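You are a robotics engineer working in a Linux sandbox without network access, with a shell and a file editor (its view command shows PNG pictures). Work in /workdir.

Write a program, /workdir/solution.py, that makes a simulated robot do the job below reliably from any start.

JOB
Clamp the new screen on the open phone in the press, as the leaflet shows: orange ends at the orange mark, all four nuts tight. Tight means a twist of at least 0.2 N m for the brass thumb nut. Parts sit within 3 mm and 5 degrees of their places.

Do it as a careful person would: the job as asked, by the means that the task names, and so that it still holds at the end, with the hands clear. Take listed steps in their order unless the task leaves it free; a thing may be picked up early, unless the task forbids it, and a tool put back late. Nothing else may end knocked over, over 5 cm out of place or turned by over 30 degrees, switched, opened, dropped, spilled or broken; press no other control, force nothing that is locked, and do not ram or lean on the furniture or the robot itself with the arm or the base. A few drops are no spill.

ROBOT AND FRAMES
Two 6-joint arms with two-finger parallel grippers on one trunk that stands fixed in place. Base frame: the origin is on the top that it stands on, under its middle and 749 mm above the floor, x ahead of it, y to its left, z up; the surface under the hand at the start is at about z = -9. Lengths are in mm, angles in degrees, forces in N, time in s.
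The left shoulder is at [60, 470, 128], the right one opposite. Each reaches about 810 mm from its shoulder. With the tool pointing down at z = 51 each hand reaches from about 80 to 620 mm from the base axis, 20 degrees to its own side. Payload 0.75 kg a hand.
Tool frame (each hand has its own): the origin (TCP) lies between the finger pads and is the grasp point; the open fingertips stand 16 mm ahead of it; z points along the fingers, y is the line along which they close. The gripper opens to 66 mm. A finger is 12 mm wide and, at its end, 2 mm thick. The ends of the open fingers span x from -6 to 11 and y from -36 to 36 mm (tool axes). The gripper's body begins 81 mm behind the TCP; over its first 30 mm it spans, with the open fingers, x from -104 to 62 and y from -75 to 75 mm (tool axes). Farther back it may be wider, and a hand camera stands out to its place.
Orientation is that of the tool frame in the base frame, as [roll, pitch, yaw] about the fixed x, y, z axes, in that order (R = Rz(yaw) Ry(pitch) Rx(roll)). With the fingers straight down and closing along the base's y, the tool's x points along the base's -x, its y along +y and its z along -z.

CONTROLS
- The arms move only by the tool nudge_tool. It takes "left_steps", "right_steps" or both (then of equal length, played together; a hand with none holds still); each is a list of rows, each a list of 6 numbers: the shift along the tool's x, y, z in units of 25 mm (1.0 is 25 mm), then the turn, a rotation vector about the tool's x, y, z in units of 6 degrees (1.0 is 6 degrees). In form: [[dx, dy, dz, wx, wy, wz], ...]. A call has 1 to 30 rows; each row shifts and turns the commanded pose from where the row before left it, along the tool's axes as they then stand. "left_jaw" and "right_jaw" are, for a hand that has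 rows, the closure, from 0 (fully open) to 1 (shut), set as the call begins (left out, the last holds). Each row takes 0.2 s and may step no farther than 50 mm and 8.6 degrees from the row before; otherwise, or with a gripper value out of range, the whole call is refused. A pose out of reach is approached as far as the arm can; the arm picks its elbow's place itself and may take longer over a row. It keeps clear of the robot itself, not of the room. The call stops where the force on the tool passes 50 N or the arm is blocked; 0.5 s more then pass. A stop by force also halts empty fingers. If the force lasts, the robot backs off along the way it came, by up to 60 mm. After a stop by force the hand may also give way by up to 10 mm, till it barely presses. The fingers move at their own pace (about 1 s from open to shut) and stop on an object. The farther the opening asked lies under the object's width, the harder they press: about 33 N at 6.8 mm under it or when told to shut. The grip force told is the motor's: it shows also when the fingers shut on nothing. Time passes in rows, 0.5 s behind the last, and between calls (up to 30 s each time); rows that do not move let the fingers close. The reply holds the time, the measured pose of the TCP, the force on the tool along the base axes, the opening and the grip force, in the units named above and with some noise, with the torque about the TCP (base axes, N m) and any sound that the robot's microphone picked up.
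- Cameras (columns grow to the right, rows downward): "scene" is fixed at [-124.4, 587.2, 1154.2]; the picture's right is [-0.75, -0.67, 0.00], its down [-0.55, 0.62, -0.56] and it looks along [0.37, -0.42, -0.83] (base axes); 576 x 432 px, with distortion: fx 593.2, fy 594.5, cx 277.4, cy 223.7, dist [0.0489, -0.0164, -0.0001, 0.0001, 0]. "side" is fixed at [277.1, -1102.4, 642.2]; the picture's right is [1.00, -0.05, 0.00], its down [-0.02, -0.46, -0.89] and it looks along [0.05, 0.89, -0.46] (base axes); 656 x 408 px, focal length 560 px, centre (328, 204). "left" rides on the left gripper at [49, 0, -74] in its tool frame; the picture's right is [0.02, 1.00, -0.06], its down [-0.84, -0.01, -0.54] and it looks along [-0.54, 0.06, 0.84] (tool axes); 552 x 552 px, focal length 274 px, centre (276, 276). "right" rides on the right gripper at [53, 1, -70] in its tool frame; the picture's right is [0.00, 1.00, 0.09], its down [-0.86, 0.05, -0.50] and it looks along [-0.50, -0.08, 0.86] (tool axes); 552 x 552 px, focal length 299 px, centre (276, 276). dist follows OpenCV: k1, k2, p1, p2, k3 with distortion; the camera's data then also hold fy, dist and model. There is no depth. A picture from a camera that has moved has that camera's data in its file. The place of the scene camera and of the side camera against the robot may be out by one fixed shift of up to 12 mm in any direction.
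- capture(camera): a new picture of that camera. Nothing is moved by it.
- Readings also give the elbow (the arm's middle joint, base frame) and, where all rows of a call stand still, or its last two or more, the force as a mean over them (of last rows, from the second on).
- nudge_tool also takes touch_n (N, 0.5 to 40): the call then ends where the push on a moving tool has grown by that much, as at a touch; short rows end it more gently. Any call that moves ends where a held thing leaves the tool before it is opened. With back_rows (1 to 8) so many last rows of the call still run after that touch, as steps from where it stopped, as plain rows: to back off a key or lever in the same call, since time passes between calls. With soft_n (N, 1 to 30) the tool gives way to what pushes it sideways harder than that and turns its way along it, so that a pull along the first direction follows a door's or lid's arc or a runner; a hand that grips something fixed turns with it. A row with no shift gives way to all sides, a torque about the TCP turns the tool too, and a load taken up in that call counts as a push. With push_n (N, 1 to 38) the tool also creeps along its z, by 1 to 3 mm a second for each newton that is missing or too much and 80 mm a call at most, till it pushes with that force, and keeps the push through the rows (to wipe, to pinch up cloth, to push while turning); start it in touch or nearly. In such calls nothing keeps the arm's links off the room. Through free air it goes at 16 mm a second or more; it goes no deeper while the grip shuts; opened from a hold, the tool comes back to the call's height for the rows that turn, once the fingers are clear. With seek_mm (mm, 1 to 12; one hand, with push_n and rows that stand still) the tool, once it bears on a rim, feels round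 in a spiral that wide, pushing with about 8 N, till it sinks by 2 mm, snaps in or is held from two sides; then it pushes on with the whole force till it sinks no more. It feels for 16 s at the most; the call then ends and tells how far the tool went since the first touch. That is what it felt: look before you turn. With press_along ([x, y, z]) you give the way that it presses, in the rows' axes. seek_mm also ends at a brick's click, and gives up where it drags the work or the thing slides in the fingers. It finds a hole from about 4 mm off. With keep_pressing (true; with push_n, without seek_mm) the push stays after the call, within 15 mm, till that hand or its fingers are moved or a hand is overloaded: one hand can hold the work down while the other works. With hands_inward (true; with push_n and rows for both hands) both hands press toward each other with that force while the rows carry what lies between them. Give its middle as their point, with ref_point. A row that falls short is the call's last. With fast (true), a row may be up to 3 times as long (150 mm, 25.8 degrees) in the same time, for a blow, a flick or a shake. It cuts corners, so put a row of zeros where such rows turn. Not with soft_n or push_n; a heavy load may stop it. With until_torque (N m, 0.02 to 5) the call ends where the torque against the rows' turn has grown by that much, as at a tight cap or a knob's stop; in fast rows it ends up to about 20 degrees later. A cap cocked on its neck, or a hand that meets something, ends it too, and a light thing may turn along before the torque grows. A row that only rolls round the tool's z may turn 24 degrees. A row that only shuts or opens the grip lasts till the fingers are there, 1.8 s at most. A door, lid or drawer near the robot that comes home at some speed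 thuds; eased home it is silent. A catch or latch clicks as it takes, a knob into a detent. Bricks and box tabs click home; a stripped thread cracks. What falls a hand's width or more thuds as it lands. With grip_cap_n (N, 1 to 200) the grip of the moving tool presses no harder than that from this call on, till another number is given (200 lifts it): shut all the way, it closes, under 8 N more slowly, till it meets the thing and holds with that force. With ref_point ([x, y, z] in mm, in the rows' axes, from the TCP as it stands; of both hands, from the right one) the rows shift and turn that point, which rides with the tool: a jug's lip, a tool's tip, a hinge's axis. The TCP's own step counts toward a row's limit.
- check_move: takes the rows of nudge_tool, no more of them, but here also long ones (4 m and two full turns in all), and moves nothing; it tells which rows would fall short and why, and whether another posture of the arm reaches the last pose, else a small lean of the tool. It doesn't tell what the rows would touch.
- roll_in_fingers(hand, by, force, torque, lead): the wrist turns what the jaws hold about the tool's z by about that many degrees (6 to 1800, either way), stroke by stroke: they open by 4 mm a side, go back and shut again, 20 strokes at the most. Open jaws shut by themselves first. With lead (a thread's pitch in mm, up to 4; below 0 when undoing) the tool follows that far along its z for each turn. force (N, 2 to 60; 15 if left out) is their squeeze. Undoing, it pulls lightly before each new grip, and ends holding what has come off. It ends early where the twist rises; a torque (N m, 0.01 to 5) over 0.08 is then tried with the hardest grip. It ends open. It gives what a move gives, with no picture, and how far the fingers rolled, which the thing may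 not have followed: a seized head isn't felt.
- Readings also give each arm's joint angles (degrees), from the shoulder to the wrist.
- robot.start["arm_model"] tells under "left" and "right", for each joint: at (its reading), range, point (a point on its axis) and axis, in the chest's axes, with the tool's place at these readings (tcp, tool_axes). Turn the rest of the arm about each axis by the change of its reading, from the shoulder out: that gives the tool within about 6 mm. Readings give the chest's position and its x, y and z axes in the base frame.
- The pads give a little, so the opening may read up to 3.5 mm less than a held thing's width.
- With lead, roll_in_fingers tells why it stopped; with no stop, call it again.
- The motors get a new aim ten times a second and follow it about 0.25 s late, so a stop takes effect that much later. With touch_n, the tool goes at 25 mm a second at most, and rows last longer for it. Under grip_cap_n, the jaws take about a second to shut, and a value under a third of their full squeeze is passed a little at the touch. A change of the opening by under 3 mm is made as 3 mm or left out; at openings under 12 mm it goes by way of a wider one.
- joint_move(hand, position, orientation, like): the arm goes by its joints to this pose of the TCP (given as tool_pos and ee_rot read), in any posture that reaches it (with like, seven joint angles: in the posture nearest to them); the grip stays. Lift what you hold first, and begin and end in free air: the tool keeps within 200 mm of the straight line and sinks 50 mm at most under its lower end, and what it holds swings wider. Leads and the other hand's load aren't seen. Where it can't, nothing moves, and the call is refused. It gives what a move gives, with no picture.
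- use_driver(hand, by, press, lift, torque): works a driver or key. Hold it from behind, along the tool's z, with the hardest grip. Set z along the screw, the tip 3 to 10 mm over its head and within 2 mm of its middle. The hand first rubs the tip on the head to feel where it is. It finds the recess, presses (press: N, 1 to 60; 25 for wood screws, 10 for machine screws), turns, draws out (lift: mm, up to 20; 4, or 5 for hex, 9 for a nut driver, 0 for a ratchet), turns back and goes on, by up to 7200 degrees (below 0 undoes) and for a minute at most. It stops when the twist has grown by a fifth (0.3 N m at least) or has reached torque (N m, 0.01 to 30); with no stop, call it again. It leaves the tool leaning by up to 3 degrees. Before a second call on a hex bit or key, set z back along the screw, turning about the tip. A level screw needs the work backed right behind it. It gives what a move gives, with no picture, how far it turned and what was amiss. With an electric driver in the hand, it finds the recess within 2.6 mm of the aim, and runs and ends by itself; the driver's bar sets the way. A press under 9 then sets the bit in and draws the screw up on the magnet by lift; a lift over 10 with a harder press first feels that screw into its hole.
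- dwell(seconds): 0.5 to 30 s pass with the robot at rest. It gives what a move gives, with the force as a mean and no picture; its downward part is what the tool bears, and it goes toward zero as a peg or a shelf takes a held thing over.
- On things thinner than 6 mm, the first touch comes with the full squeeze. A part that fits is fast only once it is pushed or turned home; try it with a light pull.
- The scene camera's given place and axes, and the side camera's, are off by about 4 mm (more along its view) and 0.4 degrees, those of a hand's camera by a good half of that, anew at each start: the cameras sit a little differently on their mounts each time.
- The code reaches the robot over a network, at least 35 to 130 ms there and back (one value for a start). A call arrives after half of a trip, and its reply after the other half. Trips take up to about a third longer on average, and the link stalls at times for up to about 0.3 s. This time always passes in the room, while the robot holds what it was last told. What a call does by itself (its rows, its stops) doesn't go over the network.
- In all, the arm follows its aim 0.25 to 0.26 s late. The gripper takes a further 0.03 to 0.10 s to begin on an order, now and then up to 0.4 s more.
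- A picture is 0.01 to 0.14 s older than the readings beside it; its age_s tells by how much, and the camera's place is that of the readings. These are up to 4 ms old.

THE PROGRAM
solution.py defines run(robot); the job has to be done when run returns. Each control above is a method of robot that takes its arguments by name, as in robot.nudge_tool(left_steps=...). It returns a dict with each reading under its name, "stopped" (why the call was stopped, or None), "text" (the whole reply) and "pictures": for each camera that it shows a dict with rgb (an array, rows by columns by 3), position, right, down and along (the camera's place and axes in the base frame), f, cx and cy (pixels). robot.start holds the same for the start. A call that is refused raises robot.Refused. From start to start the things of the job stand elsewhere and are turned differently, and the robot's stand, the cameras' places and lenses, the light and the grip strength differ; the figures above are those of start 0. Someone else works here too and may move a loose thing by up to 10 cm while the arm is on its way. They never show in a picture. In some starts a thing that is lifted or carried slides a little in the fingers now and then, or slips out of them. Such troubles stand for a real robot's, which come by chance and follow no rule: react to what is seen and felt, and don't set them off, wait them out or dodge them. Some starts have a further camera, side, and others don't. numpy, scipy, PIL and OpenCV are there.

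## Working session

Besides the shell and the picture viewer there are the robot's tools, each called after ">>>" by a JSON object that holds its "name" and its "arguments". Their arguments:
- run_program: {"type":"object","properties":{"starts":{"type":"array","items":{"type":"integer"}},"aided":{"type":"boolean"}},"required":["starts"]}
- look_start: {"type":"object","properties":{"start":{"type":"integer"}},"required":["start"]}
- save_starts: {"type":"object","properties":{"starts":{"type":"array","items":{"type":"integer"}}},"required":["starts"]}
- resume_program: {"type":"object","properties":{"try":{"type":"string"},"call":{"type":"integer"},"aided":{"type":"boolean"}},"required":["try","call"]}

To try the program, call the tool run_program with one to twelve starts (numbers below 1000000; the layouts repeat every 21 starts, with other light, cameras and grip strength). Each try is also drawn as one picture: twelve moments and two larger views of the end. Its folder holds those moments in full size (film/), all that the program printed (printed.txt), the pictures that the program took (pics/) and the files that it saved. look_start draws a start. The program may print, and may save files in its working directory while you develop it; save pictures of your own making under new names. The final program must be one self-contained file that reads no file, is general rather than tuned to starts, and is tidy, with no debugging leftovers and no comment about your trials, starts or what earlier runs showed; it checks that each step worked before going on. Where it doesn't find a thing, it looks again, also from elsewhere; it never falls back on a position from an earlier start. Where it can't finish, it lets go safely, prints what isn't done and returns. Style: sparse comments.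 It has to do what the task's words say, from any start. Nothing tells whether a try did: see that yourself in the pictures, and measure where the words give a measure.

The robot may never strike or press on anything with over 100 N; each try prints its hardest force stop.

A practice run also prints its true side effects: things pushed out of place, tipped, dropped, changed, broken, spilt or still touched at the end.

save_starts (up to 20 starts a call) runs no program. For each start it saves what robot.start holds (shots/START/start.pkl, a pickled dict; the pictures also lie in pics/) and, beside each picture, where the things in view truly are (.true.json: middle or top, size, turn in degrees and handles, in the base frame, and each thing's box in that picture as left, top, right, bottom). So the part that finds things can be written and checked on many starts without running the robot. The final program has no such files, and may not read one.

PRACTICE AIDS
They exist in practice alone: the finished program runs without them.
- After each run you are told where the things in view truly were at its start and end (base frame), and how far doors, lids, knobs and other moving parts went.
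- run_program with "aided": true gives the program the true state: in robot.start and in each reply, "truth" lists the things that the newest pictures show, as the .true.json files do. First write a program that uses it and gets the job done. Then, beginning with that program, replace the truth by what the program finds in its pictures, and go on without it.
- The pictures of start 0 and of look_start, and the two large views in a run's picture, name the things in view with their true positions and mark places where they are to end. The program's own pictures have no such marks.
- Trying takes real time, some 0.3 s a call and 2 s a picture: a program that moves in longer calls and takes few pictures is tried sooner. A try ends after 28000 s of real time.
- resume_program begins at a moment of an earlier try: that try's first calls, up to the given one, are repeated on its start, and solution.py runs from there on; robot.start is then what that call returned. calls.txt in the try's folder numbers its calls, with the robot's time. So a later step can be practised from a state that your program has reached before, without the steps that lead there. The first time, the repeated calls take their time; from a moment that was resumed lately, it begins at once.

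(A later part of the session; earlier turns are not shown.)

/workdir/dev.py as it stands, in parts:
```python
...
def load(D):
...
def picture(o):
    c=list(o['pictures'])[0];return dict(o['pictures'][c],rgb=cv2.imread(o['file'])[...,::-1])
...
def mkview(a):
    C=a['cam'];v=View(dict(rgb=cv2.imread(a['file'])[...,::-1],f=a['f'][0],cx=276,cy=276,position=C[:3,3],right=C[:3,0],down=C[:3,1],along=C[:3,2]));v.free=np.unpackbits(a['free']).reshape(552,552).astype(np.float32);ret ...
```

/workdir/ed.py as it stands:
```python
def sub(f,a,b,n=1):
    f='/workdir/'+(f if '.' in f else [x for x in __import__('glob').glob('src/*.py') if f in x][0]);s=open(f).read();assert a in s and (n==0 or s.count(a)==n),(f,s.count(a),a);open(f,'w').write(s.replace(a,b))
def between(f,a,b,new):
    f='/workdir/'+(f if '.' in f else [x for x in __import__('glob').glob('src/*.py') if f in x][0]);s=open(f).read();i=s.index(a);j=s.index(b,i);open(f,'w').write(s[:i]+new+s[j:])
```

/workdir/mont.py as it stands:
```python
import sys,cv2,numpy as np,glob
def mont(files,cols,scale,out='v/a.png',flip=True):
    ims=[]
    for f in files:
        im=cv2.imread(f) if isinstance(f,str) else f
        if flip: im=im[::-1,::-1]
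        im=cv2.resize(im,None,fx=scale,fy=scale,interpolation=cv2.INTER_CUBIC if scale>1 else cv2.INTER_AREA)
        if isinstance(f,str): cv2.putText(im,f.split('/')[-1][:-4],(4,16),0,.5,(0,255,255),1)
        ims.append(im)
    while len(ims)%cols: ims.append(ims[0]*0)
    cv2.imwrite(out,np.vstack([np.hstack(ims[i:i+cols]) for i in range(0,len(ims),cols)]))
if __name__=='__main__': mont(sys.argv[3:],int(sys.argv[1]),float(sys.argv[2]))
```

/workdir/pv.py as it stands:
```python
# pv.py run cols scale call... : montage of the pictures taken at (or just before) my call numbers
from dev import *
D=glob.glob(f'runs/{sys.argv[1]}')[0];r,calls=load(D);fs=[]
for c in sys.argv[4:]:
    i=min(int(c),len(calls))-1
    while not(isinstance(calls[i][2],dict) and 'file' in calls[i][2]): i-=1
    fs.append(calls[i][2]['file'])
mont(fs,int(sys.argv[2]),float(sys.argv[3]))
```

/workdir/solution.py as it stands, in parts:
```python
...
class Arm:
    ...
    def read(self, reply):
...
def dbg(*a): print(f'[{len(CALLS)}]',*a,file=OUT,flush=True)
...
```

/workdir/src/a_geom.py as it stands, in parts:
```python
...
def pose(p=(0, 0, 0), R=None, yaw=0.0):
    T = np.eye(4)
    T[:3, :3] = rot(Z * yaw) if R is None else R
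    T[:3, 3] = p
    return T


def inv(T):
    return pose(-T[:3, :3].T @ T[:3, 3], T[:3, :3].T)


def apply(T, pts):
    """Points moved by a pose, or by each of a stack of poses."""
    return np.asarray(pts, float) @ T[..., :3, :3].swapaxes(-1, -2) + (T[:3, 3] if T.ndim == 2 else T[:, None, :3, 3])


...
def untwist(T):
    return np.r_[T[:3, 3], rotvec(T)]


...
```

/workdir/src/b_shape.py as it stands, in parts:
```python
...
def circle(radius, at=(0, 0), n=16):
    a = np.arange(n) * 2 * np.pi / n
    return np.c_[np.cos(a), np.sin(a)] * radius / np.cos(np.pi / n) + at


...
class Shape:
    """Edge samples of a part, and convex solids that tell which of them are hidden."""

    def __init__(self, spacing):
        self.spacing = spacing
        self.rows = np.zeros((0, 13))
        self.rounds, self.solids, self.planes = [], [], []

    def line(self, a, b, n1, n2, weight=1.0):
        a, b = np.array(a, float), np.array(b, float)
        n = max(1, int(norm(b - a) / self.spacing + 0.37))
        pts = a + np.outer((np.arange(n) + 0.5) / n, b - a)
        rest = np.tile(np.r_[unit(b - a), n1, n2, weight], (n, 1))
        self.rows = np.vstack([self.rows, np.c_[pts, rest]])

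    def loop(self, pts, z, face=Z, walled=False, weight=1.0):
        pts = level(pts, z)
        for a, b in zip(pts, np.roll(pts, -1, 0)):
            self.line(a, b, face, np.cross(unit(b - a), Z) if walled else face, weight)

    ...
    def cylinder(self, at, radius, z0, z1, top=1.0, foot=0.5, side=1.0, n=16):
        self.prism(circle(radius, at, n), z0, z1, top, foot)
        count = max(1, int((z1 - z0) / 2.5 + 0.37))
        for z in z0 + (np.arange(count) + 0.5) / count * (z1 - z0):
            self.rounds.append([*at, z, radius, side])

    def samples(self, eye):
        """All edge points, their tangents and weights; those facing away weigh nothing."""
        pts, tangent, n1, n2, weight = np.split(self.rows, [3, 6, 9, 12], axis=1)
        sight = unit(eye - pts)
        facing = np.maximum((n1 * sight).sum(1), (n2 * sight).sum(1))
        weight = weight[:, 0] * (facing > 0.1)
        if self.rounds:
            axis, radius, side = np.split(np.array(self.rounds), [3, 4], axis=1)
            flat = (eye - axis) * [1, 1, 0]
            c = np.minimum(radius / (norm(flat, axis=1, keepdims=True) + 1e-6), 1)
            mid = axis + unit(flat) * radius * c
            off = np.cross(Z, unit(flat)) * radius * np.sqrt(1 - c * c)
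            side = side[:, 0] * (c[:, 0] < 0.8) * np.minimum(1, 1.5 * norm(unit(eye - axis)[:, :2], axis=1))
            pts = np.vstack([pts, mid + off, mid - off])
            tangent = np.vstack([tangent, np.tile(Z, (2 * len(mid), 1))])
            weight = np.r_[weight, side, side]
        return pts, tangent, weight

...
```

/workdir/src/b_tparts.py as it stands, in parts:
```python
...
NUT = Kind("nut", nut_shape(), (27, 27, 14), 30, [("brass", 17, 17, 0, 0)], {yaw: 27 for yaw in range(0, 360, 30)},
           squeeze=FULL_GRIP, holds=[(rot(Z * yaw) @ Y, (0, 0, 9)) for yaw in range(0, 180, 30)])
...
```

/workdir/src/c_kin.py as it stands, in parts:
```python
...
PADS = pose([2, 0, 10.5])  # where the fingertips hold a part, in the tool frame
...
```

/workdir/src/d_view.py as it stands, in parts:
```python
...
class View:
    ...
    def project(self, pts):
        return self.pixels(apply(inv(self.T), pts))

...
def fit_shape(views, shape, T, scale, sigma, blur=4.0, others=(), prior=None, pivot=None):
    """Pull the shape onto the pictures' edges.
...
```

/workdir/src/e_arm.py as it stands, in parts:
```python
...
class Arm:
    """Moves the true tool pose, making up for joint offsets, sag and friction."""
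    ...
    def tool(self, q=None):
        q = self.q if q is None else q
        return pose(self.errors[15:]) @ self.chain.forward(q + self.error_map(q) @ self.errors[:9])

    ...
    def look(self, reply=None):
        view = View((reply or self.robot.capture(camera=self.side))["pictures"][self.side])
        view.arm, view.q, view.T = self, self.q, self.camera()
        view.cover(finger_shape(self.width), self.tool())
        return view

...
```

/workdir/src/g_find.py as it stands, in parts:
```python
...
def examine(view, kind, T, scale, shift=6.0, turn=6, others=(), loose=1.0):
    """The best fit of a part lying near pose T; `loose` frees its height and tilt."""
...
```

```bash
cd /workdir; tail -22 runs/019_start10/out.txt | cut -c1-200; grep -v -E "\] (base|calib) " runs/019_start3/out.txt | cut -c1-175 | grep -v -E "\] load .*[0-9]\] [0-9.]+$|locate.* 0\.[6-9][0-9]? [0-9]+ \[" | head -130;  grep SLID runs/019*/out.txt | cut -c1-200
```

```text
[446] regrip 320.0 0.64 [ 0.18  0.2  -1.15] 0.8 -5.3 TRUE [ 0.7 -0.1 -4.6] yaw 50 tilt 0 base [369.0, -18.0] -95.0
[453] regrip 640.0 0.62 [ 0.   -0.04 -0.92] 0.8 -6.2 TRUE [ 0.7 -0.1 -5.6] yaw 93 tilt 0 base [369.0, -18.0] -95.0
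[459] regrip 960.0 0.65 [-0.01 -0.14 -1.12] 0.9 -7.3 TRUE [ 0.7 -0.1 -6.6] yaw 133 tilt 0 base [369.0, -18.0] -95.0
[461] Traceback (most recent call last):
  File "solution.py", line 1881, in run
    try: _run(SPY)
         ~~~~^^^^^
  File "solution.py", line 1850, in run
    job.work()
    ~~~~~~~~^^
  File "solution.py", line 1829, in work
    self.step(kind)
    ~~~~~~~~~^^^^^^
  File "solution.py", line 1785, in step
    self.tighten(part)
    ~~~~~~~~~~~~^^^^^^
  File "solution.py", line 1722, in tighten
    while arm.rolled() < (160 if hard else 105) and len(hard) < 9 and max(hard, default=0) < TIGHT + 0.16:
                                                                                             ^^^^^
NameError: name 'TIGHT' is not defined. Did you mean: 'HIGH'?

[461] cpu 69 t 623.8
[62] misfit [1.07 0.78 0.75 0.98 1.31] -5.46535471141891 0.9793977104921818
[80] misfit [0.77 0.95 1.57 0.68 0.91] -4.383140597642044 0.9764270283179588
[80] stock pad 0.75 481,17,90 78
[80] stock screen 0.73 355,-206,-93 151
[80] stock nut 0.69 248,197,0 84
[80] stock nut 0.68 292,266,0 63
[80] stock nut 0.67 198,208,-0 37
[80] stock phone 0.65 266,-232,100 59
[80] stock nut 0.64 449,276,0 144
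[80] stock bar 0.62 232,397,6 127
[80] stock nest 0.59 354,301,-7 54
[80] stock bar 0.58 215,-31,172 68
[80] stock plate 0.57 435,-184,88 51
[80] stock bed 0.56 442,339,157 50
[80] stock nest 0.39 653,290,-79 191
[80] stock nest 0.35 360,299,173 -6
[80] stock nest 0.29 346,302,173 -4
[80] stock nest 0.28 372,298,173 6
[80] stock nest 0.25 654,288,101 191
[80] stock nest 0.22 337,297,173 4
[80] stock nest 0.22 362,300,10 -5
[80] stock nest 0.11 606,429,-12 160
[80] stock nest 0.11 634,401,167 174
[80] stock nest 0.09 626,422,163 174
[80] stock nest 0.09 329,296,-7 13
[80] stock nest 0.07 316,133,-89 13
[80] === MOVE bed [442.13 338.94  -4.38] 0 0 left (180, 0, 0, 0) 6.7 114.2
[95] at grasp [-0.1  -0.44 -0.53  0.09 -0.23  0.17] [-0.3, 0.1, 2.3]
[96] width 33.1 35.2 18.6
[110] lined up [-0.45 -0.12  3.58 -0.13 -0.1   0.18] TRUE [-1.   0.   0.7] yaw 0 tilt 11 base [343.0, 36.0] -88.0
[112] load [0.63 0.81] 64 [ 1.09 -0.16  0.12  0.    0.02 -0.12] SLID [-1.42 -0.22  0.94 -0.23  9.28 -0.1 ] 33.1
[112] down 0.0 [-0.25  0.23  2.26 -0.11 -9.41  0.08] [-2.4, 3.4, 11.6] TRUE [-1.   0.   0.7] yaw 0 tilt 11 base [343.0, 36.0] -88.0
[114] down 0.0 [ 1.36 -0.47  0.48 -0.43 -2.22  0.26] [2.7, -3.5, -2.4] TRUE [ 1.  -0.   0.7] yaw -1 tilt 2 base [343.0, 36.0] -88.0
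[119] CONFIRM bed 0.45 [ 0.82  0.05  1.14  0.    0.13 -0.36] TRUE [ 1.  -0.   0.7] yaw 0 tilt 0 base [343.0, 36.0] -88.0
[130] HUNT nest [  0.54   0.66   0.57 217.6 ] [656. 289.  10.] yaw -78 tilt 1 from [653. 290.  -4.] TRUE [([653.0, 293.0, 10.0], -77.0, 0)]
[130] === MOVE nest [354.09 301.2   -4.38] 0 1 left (90, 0, 0, 0) 0.0 212.6
[142] at grasp [ 0.2   0.77  0.15 -0.07 -0.1   0.16] [1.1, -0.7, 1.9]
[143] width 8.4 9.1 22.8
[144]   reply nudge_tool ['stopped in row 5 (left hand): the held thing left the tool; the commanded pose is now the measured one']
[144] TROUBLE the left arm stopped (stopped in row 5 (left hand): the held thing left the tool; the commanded pose is now the measured one)
[160] HUNT nest [  0.76   0.79   0.71 473.1 ] [356. 299.  11.] yaw -7 tilt 0 from [357. 299.  34.] TRUE [([355.0, 303.0, 10.0], -7.0, 0)]
[160] === MOVE nest [356.21 298.78  -3.09] 0 1 left (270, 0, 0, 0) 0.0 260.2
[173] at grasp [ 0.74 -0.11  0.1   0.11  0.19 -0.06] [0.2, 0.5, 1.4]
[174] width 8.4 9.1 22.2
[175]   reply nudge_tool ['stopped in row 5 (left hand): the held thing left the tool; the commanded pose is now the measured one']
[175] TROUBLE the left arm stopped (stopped in row 5 (left hand): the held thing left the tool; the commanded pose is now the measured one)
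[190] HUNT nest [  0.73   0.76   0.7  498.4 ] [355. 300.  11.] yaw -8 tilt 0 from [356. 299.  36.] TRUE [([354.0, 303.0, 10.0], -7.0, 0)]
[190] === MOVE nest [355.43 299.53  -3.18] 0 1 left (90, -8, 0, 0) 13.0 308.6
[203] at grasp [-0.29  0.31 -0.06  0.01 -0.05  0.17] [0.3, -0.1, 2.0]
[204] width 8.4 9.1 22.2
[207] load [0.64 0.64] 59 [ 0.29  0.51  0.33 -0.09  0.07  0.5 ] 8.4
[214] load [0.77 0.81] 59 [-0.16 -0.06  0.04  0.06  0.05  0.  ] 8.4
[214] lined up [ 0.09  0.18  9.62 -0.04  0.06  0.  ] TRUE [-0.8 -0.   9.7] yaw 0 tilt 0 base [343.0, 36.0] -88.0
[216] down 0.0 [-0.41 -0.14  0.43 -0.15  0.24  0.01] [0.3, -0.8, 3.5] TRUE [-0.8 -0.   0.7] yaw 0 tilt 0 base [343.0, 36.0] -88.0
[221] CONFIRM nest 0.79 [-0.31  0.12  0.01  0.11 -0.01  0.07] TRUE [-0.8 -0.   0.7] yaw 0 tilt 0 base [343.0, 36.0] -88.0
[221] === MOVE nest [655.59 288.47  -4.5 ] 0 0 left (90, 8, 0, -18) 36.0 351.3
[238] at grasp [-0.59  0.4  -0.67  0.39  0.07 -0.22] [2.6, 0.0, 6.3]
[239] width 8.5 9.1 18.2
[254] lined up [ 0.16 -0.11  8.78 -0.04 -0.06  0.06] TRUE [ 0.2 -0.   9.7] yaw 0 tilt 0 base [343.0, 36.0] -88.0
[256] down 0.0 [ 0.69  0.05 -0.12  0.17 -0.23 -0.26] [3.0, -5.0, 9.2] TRUE [ 0.2 -0.   0.7] yaw -1 tilt 0 base [343.0, 36.0] -88.0
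[261] CONFIRM nest 0.71 [ 0.4  -0.13 -0.09  0.15 -0.12 -0.32] TRUE [ 0.2 -0.   0.7] yaw -1 tilt 0 base [343.0, 36.0] -88.0
[261] === MOVE phone [ 266.4  -232.37    6.36] 0 0 right (0, 0, 0, 0) 1.5 400.1
[275] at grasp [-0.42  0.67 -0.16  0.07  0.07 -0.37] [1.8, 0.4, 1.7]
[276] width 55.6 56.0 18.1
[279] load [0.8 0.8] 245 [ 0.08  1.02  0.21 -0.23  0.22 -0.1 ] 55.6
[296] lined up [-0.25  0.17 22.76 -0.05  0.09 -0.02] TRUE [ 0.   0.  22.8] yaw 0 tilt 0 base [343.0, 36.0] -88.0
[298] load [0.74 0.76] 247 [ 0.01  0.01 -0.04 -0.03  0.09  0.  ] 55.6
[298] down 12.8 [ 0.76 -0.79  4.5  -0.23 -0.28  0.02] [4.4, 7.1, 0.6] TRUE [ 1.  -1.   3.8] yaw 0 tilt 1 base [343.0, 36.0] -88.0
[300] load [0.74 0.75] 247 [ 0.    0.01 -0.04 -0.01  0.11 -0.  ] 55.6
[300] down 0.0 [-1.34  0.75  3.42  0.19  0.29  0.03] [1.3, 3.2, 0.1] TRUE [-1.   1.   3.8] yaw 0 tilt 0 base [343.0, 36.0] -88.0
[302] load [0.73 0.74] 247 [ 0.02  0.01 -0.11 -0.07  0.15  0.  ] 55.6
[302] down 0.0 [ 0.03 -0.72  0.45  0.03  0.31  0.05] [-5.8, -8.5, -1.6] TRUE [0.  0.  0.8] yaw 0 tilt 0 base [343.0, 36.0] -88.0
[307] CONFIRM phone 0.79 [-0.16 -0.07  0.12  0.02  0.14  0.14] TRUE [0.  0.  0.8] yaw 0 tilt 0 base [343.0, 36.0] -88.0
[307] === MOVE screen [ 354.75 -205.61    6.36] 0 0 right (0, 0, 0, 0) 4.4 454.4
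[321] at grasp [-0.06 -0.21  0.07  0.16  0.13  0.1 ] [-1.6, -1.6, 0.9]
[322] width 55.2 55.9 19.6
[335] lined up [-0.21 -0.08 15.6   0.05 -0.17  0.08] TRUE [ 0.   0.  15.9] yaw 0 tilt 0 base [343.0, 36.0] -88.0
[337] load [0.62 0.62] 199 [-0.18  0.04  0.08  0.05  0.07 -0.  ] 55.2
[337] down 6.0 [ 0.79 -0.87  1.71 -0.11 -0.24  0.14] [-5.4, -8.9, -0.5] TRUE [ 1.  -1.   1.9] yaw 0 tilt 0 base [343.0, 36.0] -88.0
[339] down 1 [-0.42 -0.    0.88  0.09  0.08  0.01] [2.0, 6.4, 7.9] TRUE [0.  0.  1.9] yaw 0 tilt 0 base [343.0, 36.0] -88.0
[344] CONFIRM screen 0.54 [-1.09  0.49  0.28 -0.12 -0.11 -0.24] TRUE [0.  0.  0.9] yaw -1 tilt 0 base [343.0, 36.0] -88.0
[344] === MOVE pad [480.82  16.82  -4.38] 0 0 left (0, -15, 0, 0) 30.1 490.0
[362] at grasp [-0.32 -0.46 -0.39 -0.1   0.17 -0.13] [-1.9, 0.2, -1.1]
[363] width 55.0 54.9 9.9
[366] load [0.85 0.86] 116 [-1.02  0.   -0.77 -0.26  0.76 -0.2 ] 55.0
[379] lined up [ 0.16  0.24 15.16  0.16  0.01  0.05] TRUE [ 0.   1.  15.4] yaw 180 tilt 1 base [343.0, 36.0] -88.0
[381] down 3.6 [-1.1  -0.19  0.23  0.12 -0.03  0.07] [0.6, -2.2, 1.2] TRUE [-1.   0.   0.4] yaw 180 tilt 0 base [343.0, 36.0] -88.0
[383] down 2 [-0.49  0.21 -0.37  0.02  0.22  0.17] [-4.6, 8.2, -1.1] TRUE [-1.   0.   0.4] yaw 180 tilt 0 base [343.0, 36.0] -88.0
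[388] CONFIRM pad 0.89 [-0.72  0.24  0.08 -0.02 -0.04  0.2 ] TRUE [-1.   0.   0.4] yaw 180 tilt 0 base [343.0, 36.0] -88.0
[388] === MOVE plate [ 434.9  -183.91    6.36] 0 0 right (0, 0, 0, 0) 4.4 541.1
[404] at grasp [-0.14  0.42  0.24 -0.21  0.    0.08] [2.4, 2.1, -1.2]
[405] width 55.0 55.3 18.7
[407]   reply joint_move ['stopped (right hand): the held thing left the tool; the commanded pose is now the measured one']
[407] TROUBLE the right arm stopped (stopped (right hand): the held thing left the tool; the commanded pose is now the measured one)
[422] HUNT plate [  0.75   0.78   0.72 411.4 ] [ 434. -191.   10.] yaw 87 tilt 2 from [ 438. -190.   40.] TRUE [([437.0, -186.0, 10.0], 87.0, 0)]
[422] === MOVE plate [ 433.83 -190.84    7.48] 0 0 right (180, 0, 0, 0) 4.4 587.5
[435] at grasp [ 0.28  0.2  -0.62 -0.    0.   -0.29] [1.4, -0.2, 1.8]
[436] width 55.0 55.3 18.8
[445] load [0.6 0.6] 115 [ 0.73 -0.07 -0.5   0.03  0.14 -0.2 ] 55.0
[452] lined up [ 0.27  0.02  5.08  0.1  -0.1   0.03] TRUE [0.  0.  5.4] yaw 179 tilt 1 base [343.0, 36.0] -88.0
[454] down 0.0 [-0.46 -0.08 -0.88 -0.01  0.54 -0.01] [2.2, 4.1, 5.1] TRUE [0.  0.  1.4] yaw 179 tilt 0 base [343.0, 36.0] -88.0
[459] CONFIRM plate 0.56 [-0.27 -0.37 -0.38  0.03  0.43 -0.03] TRUE [0.  0.  1.4] yaw 179 tilt 0 base [343.0, 36.0] -88.0
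[459] === MOVE bar [215.16 -30.83  -4.38] 0 0 left (90, 0, 0, 0) 2.1 636.7
[473] at grasp [ 0.12  0.1  -0.33  0.09  0.34  0.02] [0.5, -0.3, 2.1]
[474] width 16.5 17.3 18.9
[484] lined up [ 0.3  -0.15 19.85  0.28 -0.1   0.14] TRUE [ 0.2 -0.3 19.8] yaw 0 tilt 1 base [343.0, 36.0] -88.0
[486] down 10.8 [ 0.65 -0.97  9.05 -0.18 -0.18  0.01] [0.5, -0.8, 2.2] TRUE [ 0.2 -1.3  9.8] yaw 0 tilt 0 base [343.0, 36.0] -88.0
[488] down 0.0 [-0.9  -1.    0.05 -0.23 -0.11 -0.09] [1.0, 0.2, 6.0] TRUE [-0.8 -1.3  0.8] yaw 0 tilt 0 base [343.0, 36.0] -88.0
[493] CONFIRM bar 0.63 [-1.02 -1.16  0.01  0.05 -0.01  0.07] TRUE [-0.8 -1.3  0.8] yaw 0 tilt 0 base [343.0, 36.0] -88.0
[493] === MOVE bar [232.12 396.69  -4.38] 0 1 left (270, 0, 0, -9) 12.7 678.1
[505] at grasp [-0.07  0.45 -0.25  0.08  0.06 -0.07] [1.0, 0.5, 1.3]
[506] width 16.8 17.3 19.2
[516] lined up [-0.04  0.08 19.84 -0.03  0.25 -0.01] TRUE [ 0.2 -0.3 19.8] yaw 0 tilt 8 base [343.0, 36.0] -88.0
[518] down 10.8 [-0.1   0.35 12.54 -0.09  0.08 -0.02] [0.9, 0.0, 1.7] TRUE [ 0.2 -0.3 11.8] yaw 0 tilt 9 base [343.0, 36.0] -88.0
[520] down 10.8 [-0.35  0.07  9.75  0.29  0.04  0.08] [3.3, -6.4, -0.7] TRUE [ 0.2 -0.3  9.8] yaw 0 tilt 8 base [343.0, 36.0] -88.0
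[522] down 0.0 [-0.24  0.    1.06  0.14 -0.02 -0.02] [1.0, -1.9, 5.9] TRUE [ 0.2 -0.3  0.8] yaw 0 tilt 8 base [343.0, 36.0] -88.0
[527] CONFIRM bar 0.71 [-0.2  -0.01  0.09  0.03  0.01  0.15] TRUE [ 0.2 -0.3  0.8] yaw 0 tilt 0 base [343.0, 36.0] -88.0
[527] === MOVE nut [291.65 265.71  -4.38] 0 1 left (60, 0, 0, 0) 0.0 718.7
[540] at grasp [ 0.18  0.31 -0.33  0.14  0.06  0.11] [0.4, 0.4, 2.7]
[541] width 24.8 26.0 32.8
[544] load [0.67 0.78] 44 [0.14 0.8  0.83 0.03 0.22 0.  ] SLID [-0.3   0.81  1.62 -0.4   1.29  0.  ] 24.8
[547] load [0.62 0.7 ] 44 [-0.03 -0.06  0.21 -0.    0.17 -0.  ] SLID [ 0.2  -0.08 -0.   -0.03  2.62 -0.  ] 24.8
[550] load [0.73 0.74] 44 [-0.   -0.01  0.02 -0.01 -0.03  0.  ] 24.8
[552] lined up [-0.3  -0.01  3.01  0.07  0.14  0.06] TRUE [1.7 0.5 2.1] yaw 141 tilt 4 base [343.0, 36.0] -88.0
[554] nut down [-1.78 -0.58 -1.56 -3.25  2.26 -0.1 ] TRUE [ 0.4  0.9 -1.9] yaw 134 tilt 0 base [343.0, 36.0] -88.0
[558] regrip 0.0 0.68 [-0.16  0.14  2.34] 0.6 -1.2 TRUE [ 0.4  0.9 -2.9] yaw -111 tilt 0 base [343.0, 36.0] -88.0
[565] regrip 320.0 0.6 [ 0.4  -0.09 -1.03] 0.6 -2.2 TRUE [ 0.8  0.6 -2.9] yaw -71 tilt 0 base [343.0, 36.0] -88.0
[571] regrip 640.0 0.65 [-0.2   0.17 -0.96] 0.3 -3.2 TRUE [-0.2 -0.4 -3.9] yaw -29 tilt 0 base [343.0, 37.0] -88.0
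[577] regrip 960.0 0.57 [ 0.51 -0.48 -0.65] 0.6 -3.8 TRUE [ 0.8  0.6 -4.9] yaw 12 tilt 0 base [343.0, 36.0] -88.0
[579] Traceback (most recent call last):
runs/019_start10/out.txt:[102] load [0.4  0.49] 79 [-0.19  0.06 -0.19  0.09 -0.27  0.05] SLID [ 2.64  0.38 -0.99  0.1  -6.21 -0.56] 36.8
runs/019_start10/out.txt:[105] load [0.42 0.66] 79 [ 0.08 -0.05 -0.41 -0.1  -0.11  0.02] SLID [-2.33 -0.42  0.19 -0.32  5.44  0.6 ] 36.8
runs/019_start10/out.txt:[427] load [0.68 0.74] 43 [ 0.08 -0.83  0.48 -0.06 -0.14 -0.  ] SLID [-0.98 -0.78  1.72 -0.07 -2.48  0.  ] 27.3
runs/019_start10/out.txt:[430] load [0.49 0.69] 44 [ 0.06 -0.04  0.06  0.    0.05  0.  ] SLID [ 0.19 -0.01 -0.22  0.19  5.19  0.01] 27.3
runs/019_start10/out.txt:[436] load [0.66 0.8 ] 43 [ 0.05 -0.06  0.23 -0.    0.23  0.  ] SLID [ 0.64 -0.06 -0.37  0.09  3.21  0.01] 27.3
runs/019_start3/out.txt:[102] load [0.63 0.68] 75 [ 0.04 -0.04 -0.22  0.03 -0.45 -0.05] SLID [  2.35   0.01  -4.24   0.34 -22.05   0.19] 33.1
runs/019_start3/out.txt:[105] load [0.32 0.77] 62 [ 0.09 -0.01 -0.03 -0.02 -0.01  0.07] SLID [ 0.21  0.06  2.86 -0.09 10.87  0.05] 33.1
runs/019_start3/out.txt:[112] load [0.63 0.81] 64 [ 1.09 -0.16  0.12  0.    0.02 -0.12] SLID [-1.42 -0.22  0.94 -0.23  9.28 -0.1 ] 33.1
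runs/019_start3/out.txt:[114] load [0.69 0.76] 76 [ 0.2   0.26 -0.23 -0.02  0.17 -0.03] SLID [ 0.7   0.13 -1.53 -0.37  2.14 -0.36] 33.1
runs/019_start3/out.txt:[242] load [0.17 0.46] 90 [-1.68  0.61 -0.7   0.03 -0.11 -0.69] SLID [-3.74  0.23 -5.75  0.4  -0.32 -0.28] 8.5
runs/019_start3/out.txt:[283] load [0.31 0.8 ] 246 [ 0.27 -0.38  1.78 -0.01  1.44  0.07] SLID [-0.01  0.01  4.87 -0.02  0.83 -0.11] 55.6
runs/019_start3/out.txt:[544] load [0.67 0.78] 44 [0.14 0.8  0.83 0.03 0.22 0.  ] SLID [-0.3   0.81  1.62 -0.4   1.29  0.  ] 24.8
runs/019_start3/out.txt:[547] load [0.62 0.7 ] 44 [-0.03 -0.06  0.21 -0.    0.17 -0.  ] SLID [ 0.2  -0.08 -0.   -0.03  2.62 -0.  ] 24.8
runs/019_start3/out.txt:[554] load [0.6  0.76] 44 [ 0.46 -0.01  0.36 -0.    0.01 -0.  ] SLID [ 0.22 -0.01  0.67 -0.19  3.92 -0.01] 24.4
```

```bash
cd /workdir; cat > lint.py <<'E'
import ast,builtins,symtable,sys
s=open('solution.py').read();t=symtable.symtable(s,'s','exec');G={x.get_name() for x in t.get_symbols() if x.is_assigned() or x.is_imported() or x.is_namespace()}|set(dir(builtins))|{'SPY','JOB'};used=set()
def walk(t):
    for x in t.get_symbols():
        if x.is_referenced() and (x.is_global() or t.get_type()=='module'):
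            used.add(x.get_name())
            if x.get_name() not in G: print('undefined',x.get_name(),'in',t.get_name())
        if t.get_type()=='function' and x.is_local() and not x.is_referenced() and not x.get_name().startswith(('_','.')) and x.get_name()!='self' and not any(x.get_name() in c.get_identifiers() for c in t.get_children()): print('unused local',x.get_name(),'in',t.get_name())
    for c in t.get_children(): walk(c)
walk(t);tree=ast.parse(s);attrs={n.attr for n in ast.walk(tree) if isinstance(n,ast.Attribute) and isinstance(n.ctx,ast.Load)}
defs={n.name for n in ast.walk(tree) if isinstance(n,ast.FunctionDef)}|{n.attr for n in ast.walk(tree) if isinstance(n,ast.Attribute) and isinstance(n.ctx,ast.Store)}
names={n.id for n in ast.walk(tree) if isinstance(n,ast.Name) and isinstance(n.ctx,ast.Load)}
print('unused',sorted(x for x in (defs|{x.get_name() for x in t.get_symbols()})-attrs-names if not x.startswith('_')))
print('unknown attr',{n.attr for n in ast.walk(tree) if isinstance(n,ast.Attribute) and isinstance(n.value,ast.Name) and n.value.id in('self','arm','part','kind','view','fit','way','nut','job')}-defs)
print('long',[i+1 for i,l in enumerate(s.split('\n')) if len(l)>130 and 'dbg(' not in l][:20])
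E
python3 lint.py; OMP_NUM_THREADS=1 python3 - <<'E'
from dev import *
for D in ('runs/019_start3','runs/019_start10','runs/018_start1'):
  M=pickle.load(open(D+'/moves.pkl','rb'))
  for i,m in enumerate(M):
    if abs(m['err'][2])>3 and (m['err'][2]<0 or m['kw'].get('exact',True)): print(m['call'],m['n'],m['kw'],m['err'],'q',m['q'][1:3],'d',(m['target']-m['start'])[[1,2,4]],'last',(m['target']-m['prev'])[[1,2,4]],'e',(m['q']-m['target'])[[1,2,4]],'aim0',(m['aim0']-m['start'])[[1,2,4]],'aim',(m['aim']-m['target'])[[1,2,4]])
E
python3 pv.py 019_start3 3 0.9 99 102 105 544 547 554
```

```text
unused local pts in distance
unused local profile in nest_shape
unused local scale in fit_shape
unused local others in fit_shape
unused local sight in find_mount
unused local turn in propose
unused local sigma in examine
unused local others in hunt
unused local part in crowding
unused local kind in of_kind
unused local T in in_the_way
unused local skip in in_the_way
unused local taken in locate
unused local nut in twist_nut
unused local heading in twist_nut
undefined TIGHT in tighten
undefined TIGHT in genexpr
unused local now in lay_by
unused []
unknown attr set()
long [922, 997, 1109, 1473, 1756, 1870, 1873, 1884, 1885, 1890, 1891, 1896, 1898, 1906]
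104 14 {} [0.37 0.38 6.46] q [27.46 92.46] d [ -6.75  27.74 -36.63] last [-0.07  1.55 -2.27] e [-0.8   0.02  0.35] aim0 [-0.31 -0.41  0.24] aim [-1.91 -0.13 -0.22]
247 7 {} [-1.03  0.99 -3.08] q [48.43 49.42] d [ 0.28  9.4  -9.62] last [ 0.21  1.03 -1.23] e [ 0.1   0.4  -0.11] aim0 [-2.52 -0.11 -0.29] aim [-0.54 -0.19 -0.12]
263 15 {} [ 1.93 -0.11  3.57] q [-22.91 111.98] d [-68.48  69.41   2.76] last [0. 0. 0.] e [ 0.13 -0.78  0.29] aim0 [-1.43 -0.18 -0.49] aim [-0.76 -0.94  0.07]
285 4 {} [-1.51 -0.28 -5.8 ] q [53.33 37.06] d [ 0.56  3.68 -3.75] last [ 0.21  0.78 -0.87] e [ 0.21  0.71 -0.49] aim0 [-3.15  0.98 -0.81] aim [-0.76 -0.06 -0.06]
288 1 {'dither': -0.07} [-0.11 -0.71 -3.65] q [53.36 36.75] d [ 0.01  0.32 -0.32] last [ 0.01  0.32 -0.32] e [ 0.21  0.29 -0.17] aim0 [-2.53 -0.56 -0.29] aim [-1.73 -0.1  -0.05]
289 1 {'dither': 0.07} [-0.43  0.41  3.26] q [53.06 36.  ] d [-0.21 -0.29  0.17] last [-0.21 -0.29  0.17] e [-0.09 -0.46  0.43] aim0 [-1.94 -0.39  0.12] aim [-2.46 -0.86  0.03]
290 1 {'dither': -0.07} [-0.12 -1.25 -5.04] q [53.24 37.23] d [ 0.09  0.46 -0.43] last [ 0.09  0.46 -0.43] e [ 0.1   0.78 -0.47] aim0 [-2.37 -0.41 -0.41] aim [-0.86 -0.12 -0.04]
291 1 {'dither': 0.07} [-0.39  0.77  4.72] q [53.07 35.69] d [-0.1  -0.78  0.47] last [-0.1  -0.78  0.47] e [-0.07 -0.76  0.63] aim0 [-0.96 -0.9   0.43] aim [-2.41 -0.85  0.02]
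292 1 {'dither': -0.07} [-0.39 -0.84 -4.65] q [53.22 37.21] d [ 0.07  0.76 -0.63] last [ 0.07  0.76 -0.63] e [ 0.07  0.75 -0.51] aim0 [-2.34 -0.08 -0.61] aim [-0.9  -0.14 -0.04]
293 1 {'dither': 0.07} [-0.07  0.58  3.94] q [53.07 35.84] d [-0.07 -0.75  0.51] last [-0.07 -0.75  0.51] e [-0.07 -0.61  0.48] aim0 [-0.97 -0.89  0.47] aim [-2.38 -0.83  0.01]
295 1 {'dither': 0.07} [0.43 0.15 3.37] q [53.03 36.04] d [-0.   -0.15 -0.06] last [-0.   -0.15 -0.06] e [-0.12 -0.42  0.35] aim0 [-0.94 -0.31 -0.09] aim [-1.59 -0.81 -0.03]
297 5 {'exact': False} [-0.69 -0.69 -6.95] q [53.48 39.31] d [-0.01  2.18 -2.12] last [ 0.01  0.41 -0.41] e [ 0.3   0.76 -0.64] aim0 [-1.02 -0.09 -0.02] aim [-0.92 -0.18 -0.03]
376 1 {'dither': 0.07} [ 0.4  -0.9   3.45] q [48.82 45.88] d [-0.16  0.53 -0.4 ] last [-0.16  0.53 -0.4 ] e [-0.4   0.01 -0.16] aim0 [-2.66 -0.38 -0.29] aim [-2.36 -0.22  0.02]
441 15 {} [-1.19  0.52 -3.06] q [50.98 35.81] d [ 25.03 -50.45  24.59] last [-0.58  3.4  -2.82] e [ 0.36 -0.1   0.07] aim0 [-1.88 -1.38  0.47] aim [-2.33 -0.15 -0.08]
511 23 {} [ 0.83  0.7  -6.39] q [44.04 48.9 ] d [ 60.19 -92.74  24.66] last [ 0.07  2.07 -2.13] e [ 0.44  0.41 -0.48] aim0 [-0.62 -0.96  0.32] aim [-0.53 -0.2  -0.08]
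101 25 {} [-0.93 -0.71  3.16] q [46.36 41.7 ] d [ 30.89 -58.53  18.52] last [-0.19  2.6  -2.41] e [ 0.11 -0.82  0.73] aim0 [-1.52 -1.04  0.2 ] aim [-2.27 -0.13 -0.1 ]
204 28 {} [ 0.51 -0.48 -4.24] q [42.63 50.71] d [ 41.97 -64.68  23.15] last [ 0.12  2.7  -2.82] e [ 0.45 -0.01 -0.03] aim0 [-1.49 -0.9  -0.  ] aim [-0.62 -0.15 -0.07]
315 13 {} [-2.5   0.96 -3.  ] q [43.09 49.42] d [ 21.98 -37.89  15.9 ] last [ 0.06  2.71 -2.78] e [ 0.24  0.14 -0.02] aim0 [-2.04 -1.09  0.19] aim [-0.57 -0.15 -0.09]
320 1 {'dither': 0.07} [-0.89 -1.07 -5.31] q [44.06 55.05] d [-0.46  1.   -0.96] last [-0.46  1.   -0.96] e [ 0.35  0.39 -0.21] aim0 [-1.11  0.71 -0.88] aim [-2.2  -0.15 -0.1 ]
99 4 {} [-0.95 -0.56  5.91] q [37.24 52.61] d [-0.31  5.15 -4.46] last [-0.02  1.18 -1.07] e [-0.76  0.21  0.07] aim0 [-0.59 -0.89  0.38] aim [-2.17 -0.13 -0.07]
```

```bash
cd /workdir; cat mont.py; ls -t v | head -3
```

```text
import sys,cv2,numpy as np,glob
def mont(files,cols,scale,out='v/a.png',flip=True):
    ims=[]
    for f in files:
        im=cv2.imread(f) if isinstance(f,str) else f
        if flip: im=im[::-1,::-1]
        im=cv2.resize(im,None,fx=scale,fy=scale,interpolation=cv2.INTER_CUBIC if scale>1 else cv2.INTER_AREA)
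        if isinstance(f,str): cv2.putText(im,f.split('/')[-1][:-4],(4,16),0,.5,(0,255,255),1)
        ims.append(im)
    while len(ims)%cols: ims.append(ims[0]*0)
    cv2.imwrite(out,np.vstack([np.hstack(ims[i:i+cols]) for i in range(0,len(ims),cols)]))
if __name__=='__main__': mont(sys.argv[3:],int(sys.argv[1]),float(sys.argv[2]))
a.png
lay1.png
lay0.png
```

View /workdir/v/a.png

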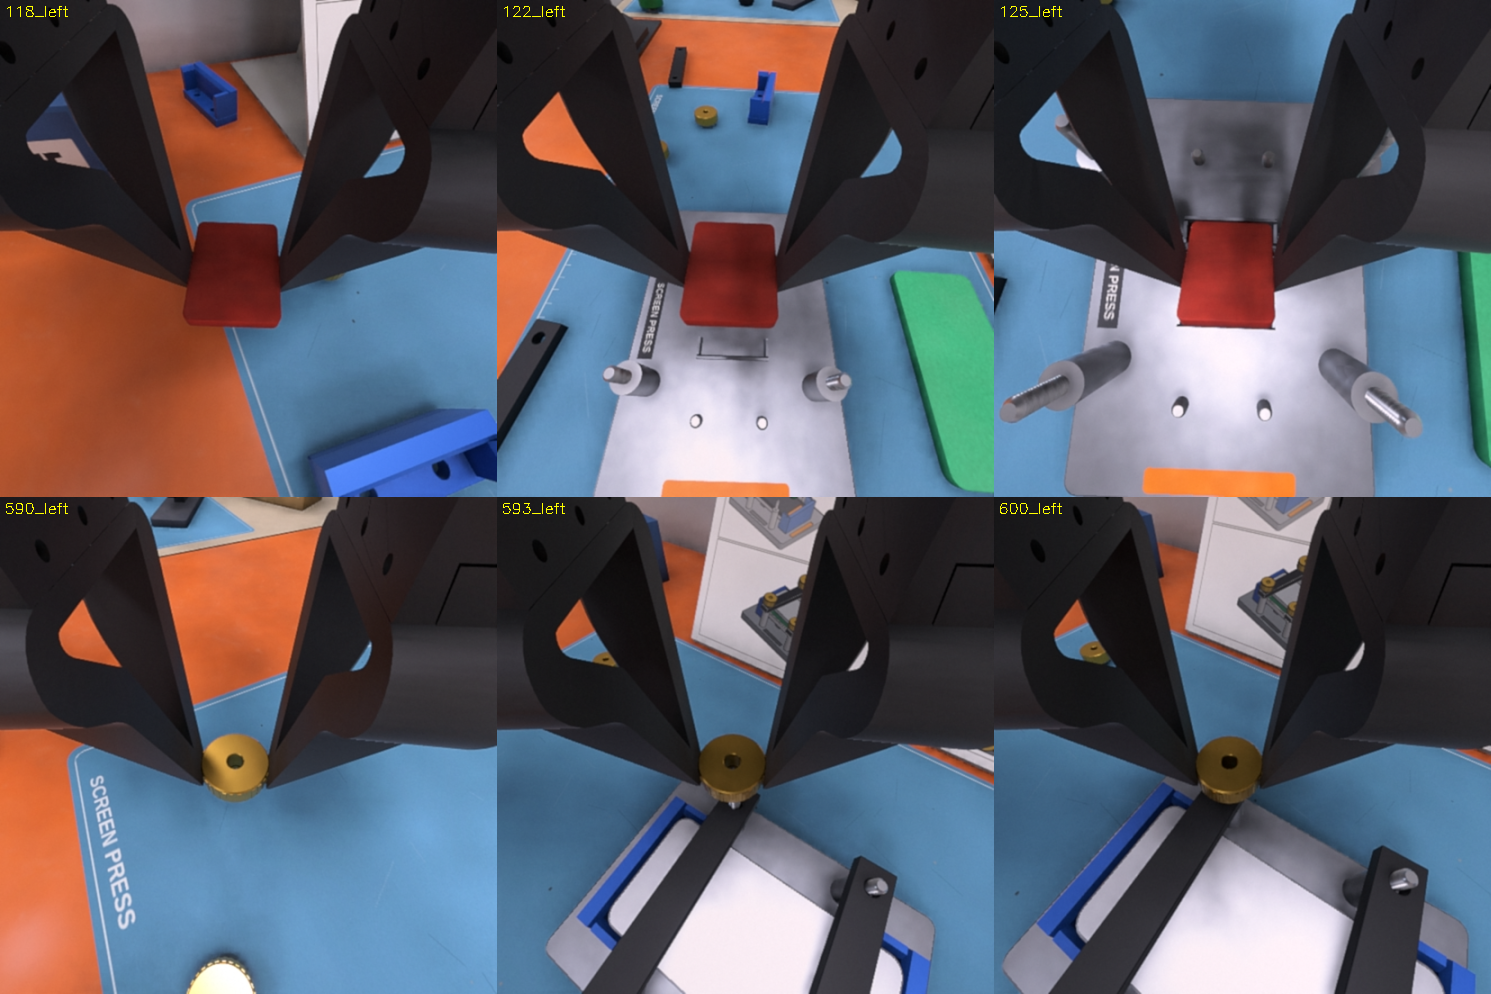

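```bash
cd /workdir; cat > n1.py <<'E'
from dev import *
import re
S=[]
for D in sorted(glob.glob('runs/01[679]*')):
    L=open(D+'/out.txt').read().split('\n');r,calls=load(D);A=None;innut=False
    sc=[float(l.split()[-1]) for l in L if 'misfit' in l][-1]
    for i,l in enumerate(L):
        if 'MOVE' in l: innut='MOVE nut' in l;mv=i
        m=re.match(r'\[(\d+)\] (load|locate|regrip)',l)
        if innut and m and calls[int(m[1])-1][0]=='capture' and 'file' in calls[int(m[1])-1][2]:
            A=A or {s:Arm(r,s) for s in('left','right')};n=int(m[1])-1;o=calls[n][2];a=A[calls[n][1]['camera']]
            a.read([c[2] for c in calls[:n] if c[0]!='capture' and not isinstance(c[2],str)][-1]);v=a.look({'pictures':{a.side:picture(o)}})
            S.append(dict(D=D,n=n+1,mv=mv,what=m[2],file=o['file'],cam=a.mount,f=v.f,free=np.packbits(v.free>.5),scale=sc,width=a.width,last=m[2]=='locate' and 'at grasp' in L[i+1],tool=a.tool()))
pickle.dump(S,open('n1.pkl','wb'));print(len(S))
ims=[]
for D in dict.fromkeys(s['D'] for s in S):
    for s in [s for s in S if s['D']==D and s['what']=='load'][2:3]+[s for s in S if s['D']==D and s['last']][:1]:
        v=mkview(s);c=v.project([2,0,6+(17 if s['last'] else 0)]).astype(int);ims.append(cv2.resize(v.rgb[c[1]-50:c[1]+50,c[0]-50:c[0]+50,::-1],None,fx=3,fy=3,interpolation=cv2.INTER_CUBIC))
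mont(ims[:18],6,1)
E
OMP_NUM_THREADS=1 python3 n1.py
```

```text
218
```

View /workdir/v/a.png

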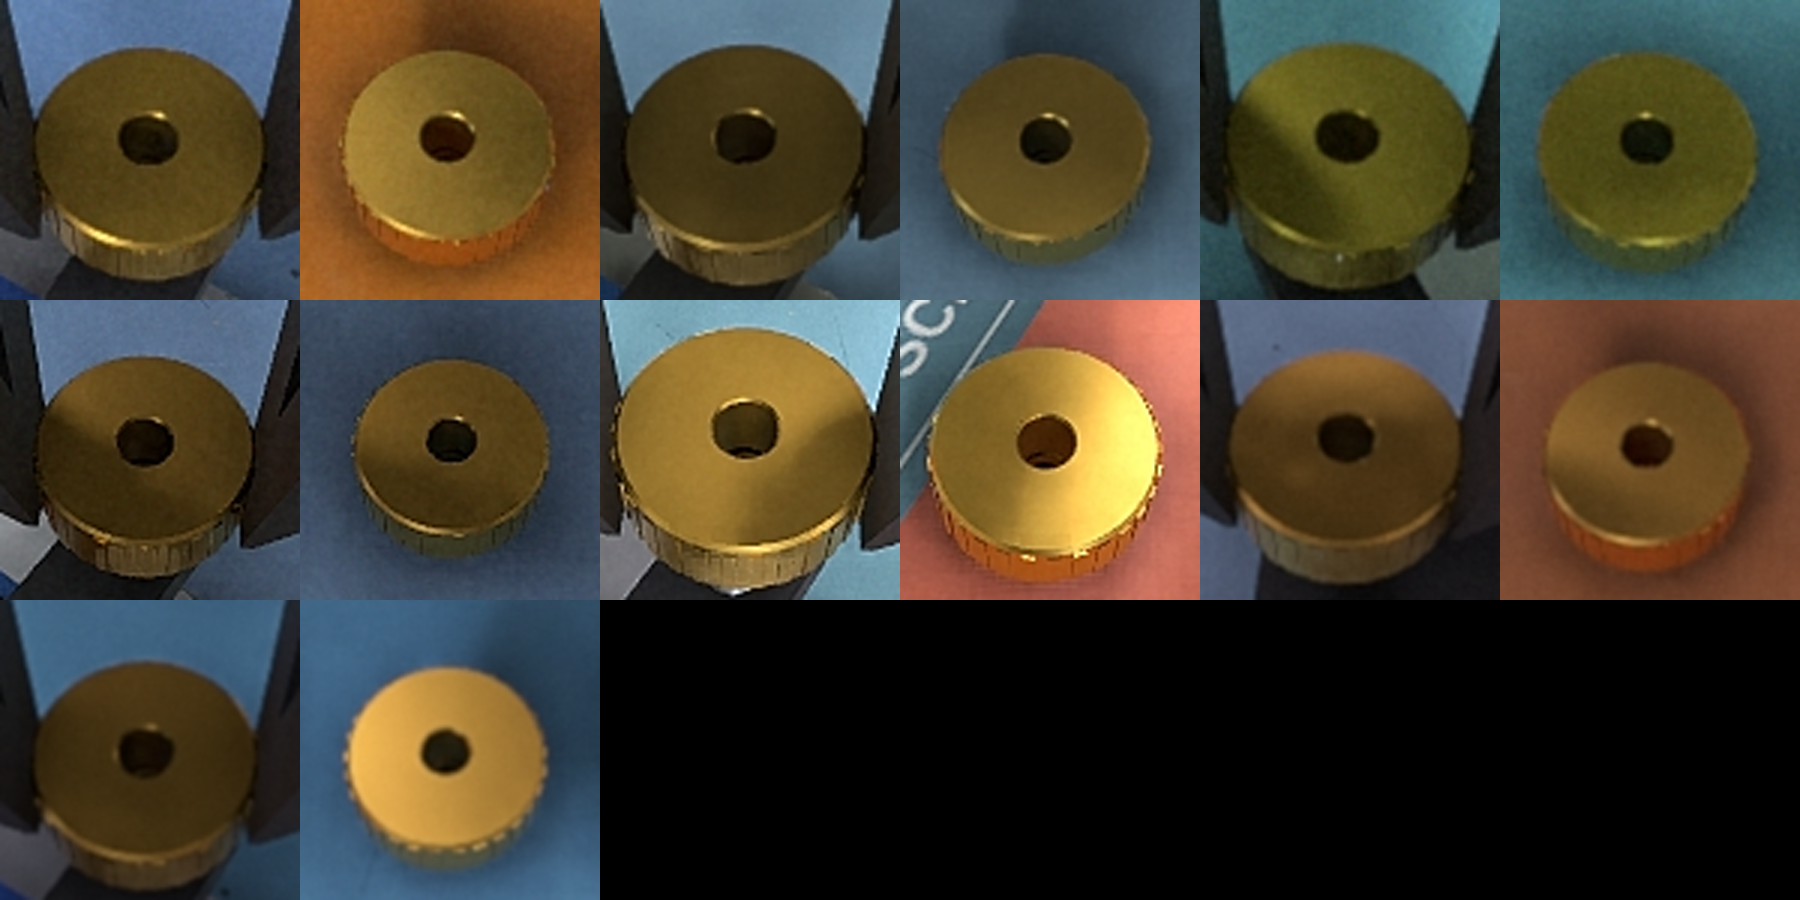

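```bash
cd /workdir; python3 - <<'E'
from ed import *
sub('b_shape','''    """Edge samples of a part, and convex solids that tell which of them are hidden."""

    def __init__(self, spacing):
        self.spacing = spacing
''','''    """Edge samples of a part, and convex solids that tell which of them are hidden.

    crease: how much an edge counts where both its faces are in view.
    """

    def __init__(self, spacing, crease=1.0):
        self.spacing, self.crease = spacing, crease
''')
sub('b_shape','''        facing = np.maximum((n1 * sight).sum(1), (n2 * sight).sum(1))
        weight = weight[:, 0] * (facing > 0.1)
''','''        first, second = (n1 * sight).sum(1) > 0.1, (n2 * sight).sum(1) > 0.1
        weight = weight[:, 0] * np.where(first & second & ((n1 * n2).sum(1) < 0.5), self.crease, first | second)
''')
E
cat > n2.py <<'E'
from dev import *
S=pickle.load(open('n1.pkl','rb'));G={}
for s in S: G.setdefault((s['D'],s['mv']),[]).append(s)
seqs=[]
for k,g in G.items():
    lo=[s for s in g if s['what']=='locate'];ld=[s for s in g if s['what']=='load']
    if len(lo)>=3 and len(ld)>=2 and lo[-1]['last']:
        q=[lo[0],lo[1],lo[-1]]+ld[:2]
        for s in q: s['v']=mkview(s);s['v'].T=s['tool']@s['cam']
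        sc=q[0]['scale'];T=pose(apply(q[2]['tool'],[2,0,16.6+12.2*sc+4.3]))
        for s in q[:3]: s['T']=pose(examine(s['v'],NUT,T,sc,5).T[:3,3])
        for s in q[3:]: s['T']=s['tool']@pose(-Z*(12.2*sc+4.3))@inv(q[2]['tool'])@q[2]['T'];s['T'][:3,3]=examine(s['v'],NUT,s['T'],sc,3).T[:3,3]
        seqs.append(q)
def shape(rt=13.1,zt=13.9,rl=13.2,zl=4.2,rh=3.15,zh=13.9,cr=1,foot=.4,hw=1,side=1):
    s=Shape(2,cr);s.cylinder((0,0),rl,zl,13.0,top=0,foot=foot,side=side,n=32);s.loop(circle(rt,n=40),zt,Z,True);s.loop(circle(rh),zh,weight=hw);return s
def ev(show=True,**kw):
    sh=shape(**kw);Zs=[];sc=[];sw=[]
    for q in seqs:
        f=[fit_shape([s['v']],sh,s['T'],s['scale'],[5,5,8,.1,.1,.05],2) for s in q];sc.append([a.score for a in f])
        h=[(inv(s['tool'])@a.T)[2,3] for s,a in zip(q,f)]
        Zs.append([f[0].T[2,3]-f[2].T[2,3],f[1].T[2,3]-f[2].T[2,3],h[2]-h[3]-12.2*q[0]['scale']-4,h[3]-h[4]])
        if show:
          for s in q[3:]: a=fit_shape([s['v']],sh,s['T'],s['scale'],[3,2,3,2,8,.05],5,pivot=s['tool']@PADS);sw.append(untwist(inv(s['tool'])@a.T@inv(s['T'])@s['tool'])[4])
    if show: print(kw,np.mean(sc,0),'dz',np.median(Zs,0),1.48*np.median(abs(Zs-np.median(Zs,0)),0),'swing',np.percentile(sw,[10,50,90]))
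    return np.mean(sc)
print(len(seqs));ev()
p=dict(rt=13.1,zt=13.6,rl=13.2,zl=4.2,rh=3.15,cr=.2,foot=.8);ev(**p)
for it in range(2):
  for k,d in(('rt',.15),('zt',.3),('zl',.4),('rh',.1)):
    y=[ev(False,**dict(p,**{k:p[k]+d*i})) for i in(-1,0,1)];p[k]=round(float(p[k]+d*np.clip(.5*(y[0]-y[2])/min(y[0]-2*y[1]+y[2],-1e-6),-1.5,1.5)),2)
  ev(**p)
for f in(1.01,1.02): ev(**dict(p,rt=p['rt']*f,rl=p['rl']*f))
E
OMP_NUM_THREADS=1 python3 n2.py
```

```text
28
{} [0.71 0.74 0.7  0.65 0.68] dz [ 0.67  0.61 -1.29  0.1 ] [1.74 0.71 1.33 0.84] swing [-1.5   1.    3.93]
{'rt': 13.1, 'zt': 13.6, 'rl': 13.2, 'zl': 4.2, 'rh': 3.15, 'cr': 0.2, 'foot': 0.8} [0.69 0.74 0.72 0.71 0.71] dz [ 0.5   0.65 -0.4   0.1 ] [1.99 0.68 0.91 0.34] swing [-3.23 -0.62  1.84]
{'rt': 13.1, 'zt': 13.47, 'rl': 13.2, 'zl': 4.78, 'rh': 3.3, 'cr': 0.2, 'foot': 0.8} [0.69 0.75 0.73 0.75 0.74] dz [-0.    0.51 -0.24  0.04] [2.18 0.62 0.97 0.32] swing [-2.73 -0.02  2.26]
{'rt': 13.16, 'zt': 13.48, 'rl': 13.2, 'zl': 4.94, 'rh': 3.31, 'cr': 0.2, 'foot': 0.8} [0.69 0.75 0.74 0.75 0.74] dz [-0.44  0.33 -0.07  0.02] [2.08 0.61 0.94 0.31] swing [-2.33  0.37  2.61]
{'rt': 13.2916, 'zt': 13.48, 'rl': 13.331999999999999, 'zl': 4.94, 'rh': 3.31, 'cr': 0.2, 'foot': 0.8} [0.69 0.75 0.74 0.75 0.73] dz [-0.93  0.09  0.13  0.06] [2.02 0.59 0.91 0.31] swing [-2.1   0.51  2.85]
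{'rt': 13.4232, 'zt': 13.48, 'rl': 13.463999999999999, 'zl': 4.94, 'rh': 3.31, 'cr': 0.2, 'foot': 0.8} [0.69 0.75 0.74 0.74 0.73] dz [-1.37 -0.18  0.34  0.07] [1.92 0.6  0.87 0.3 ] swing [-1.91  0.68  3.  ]
```

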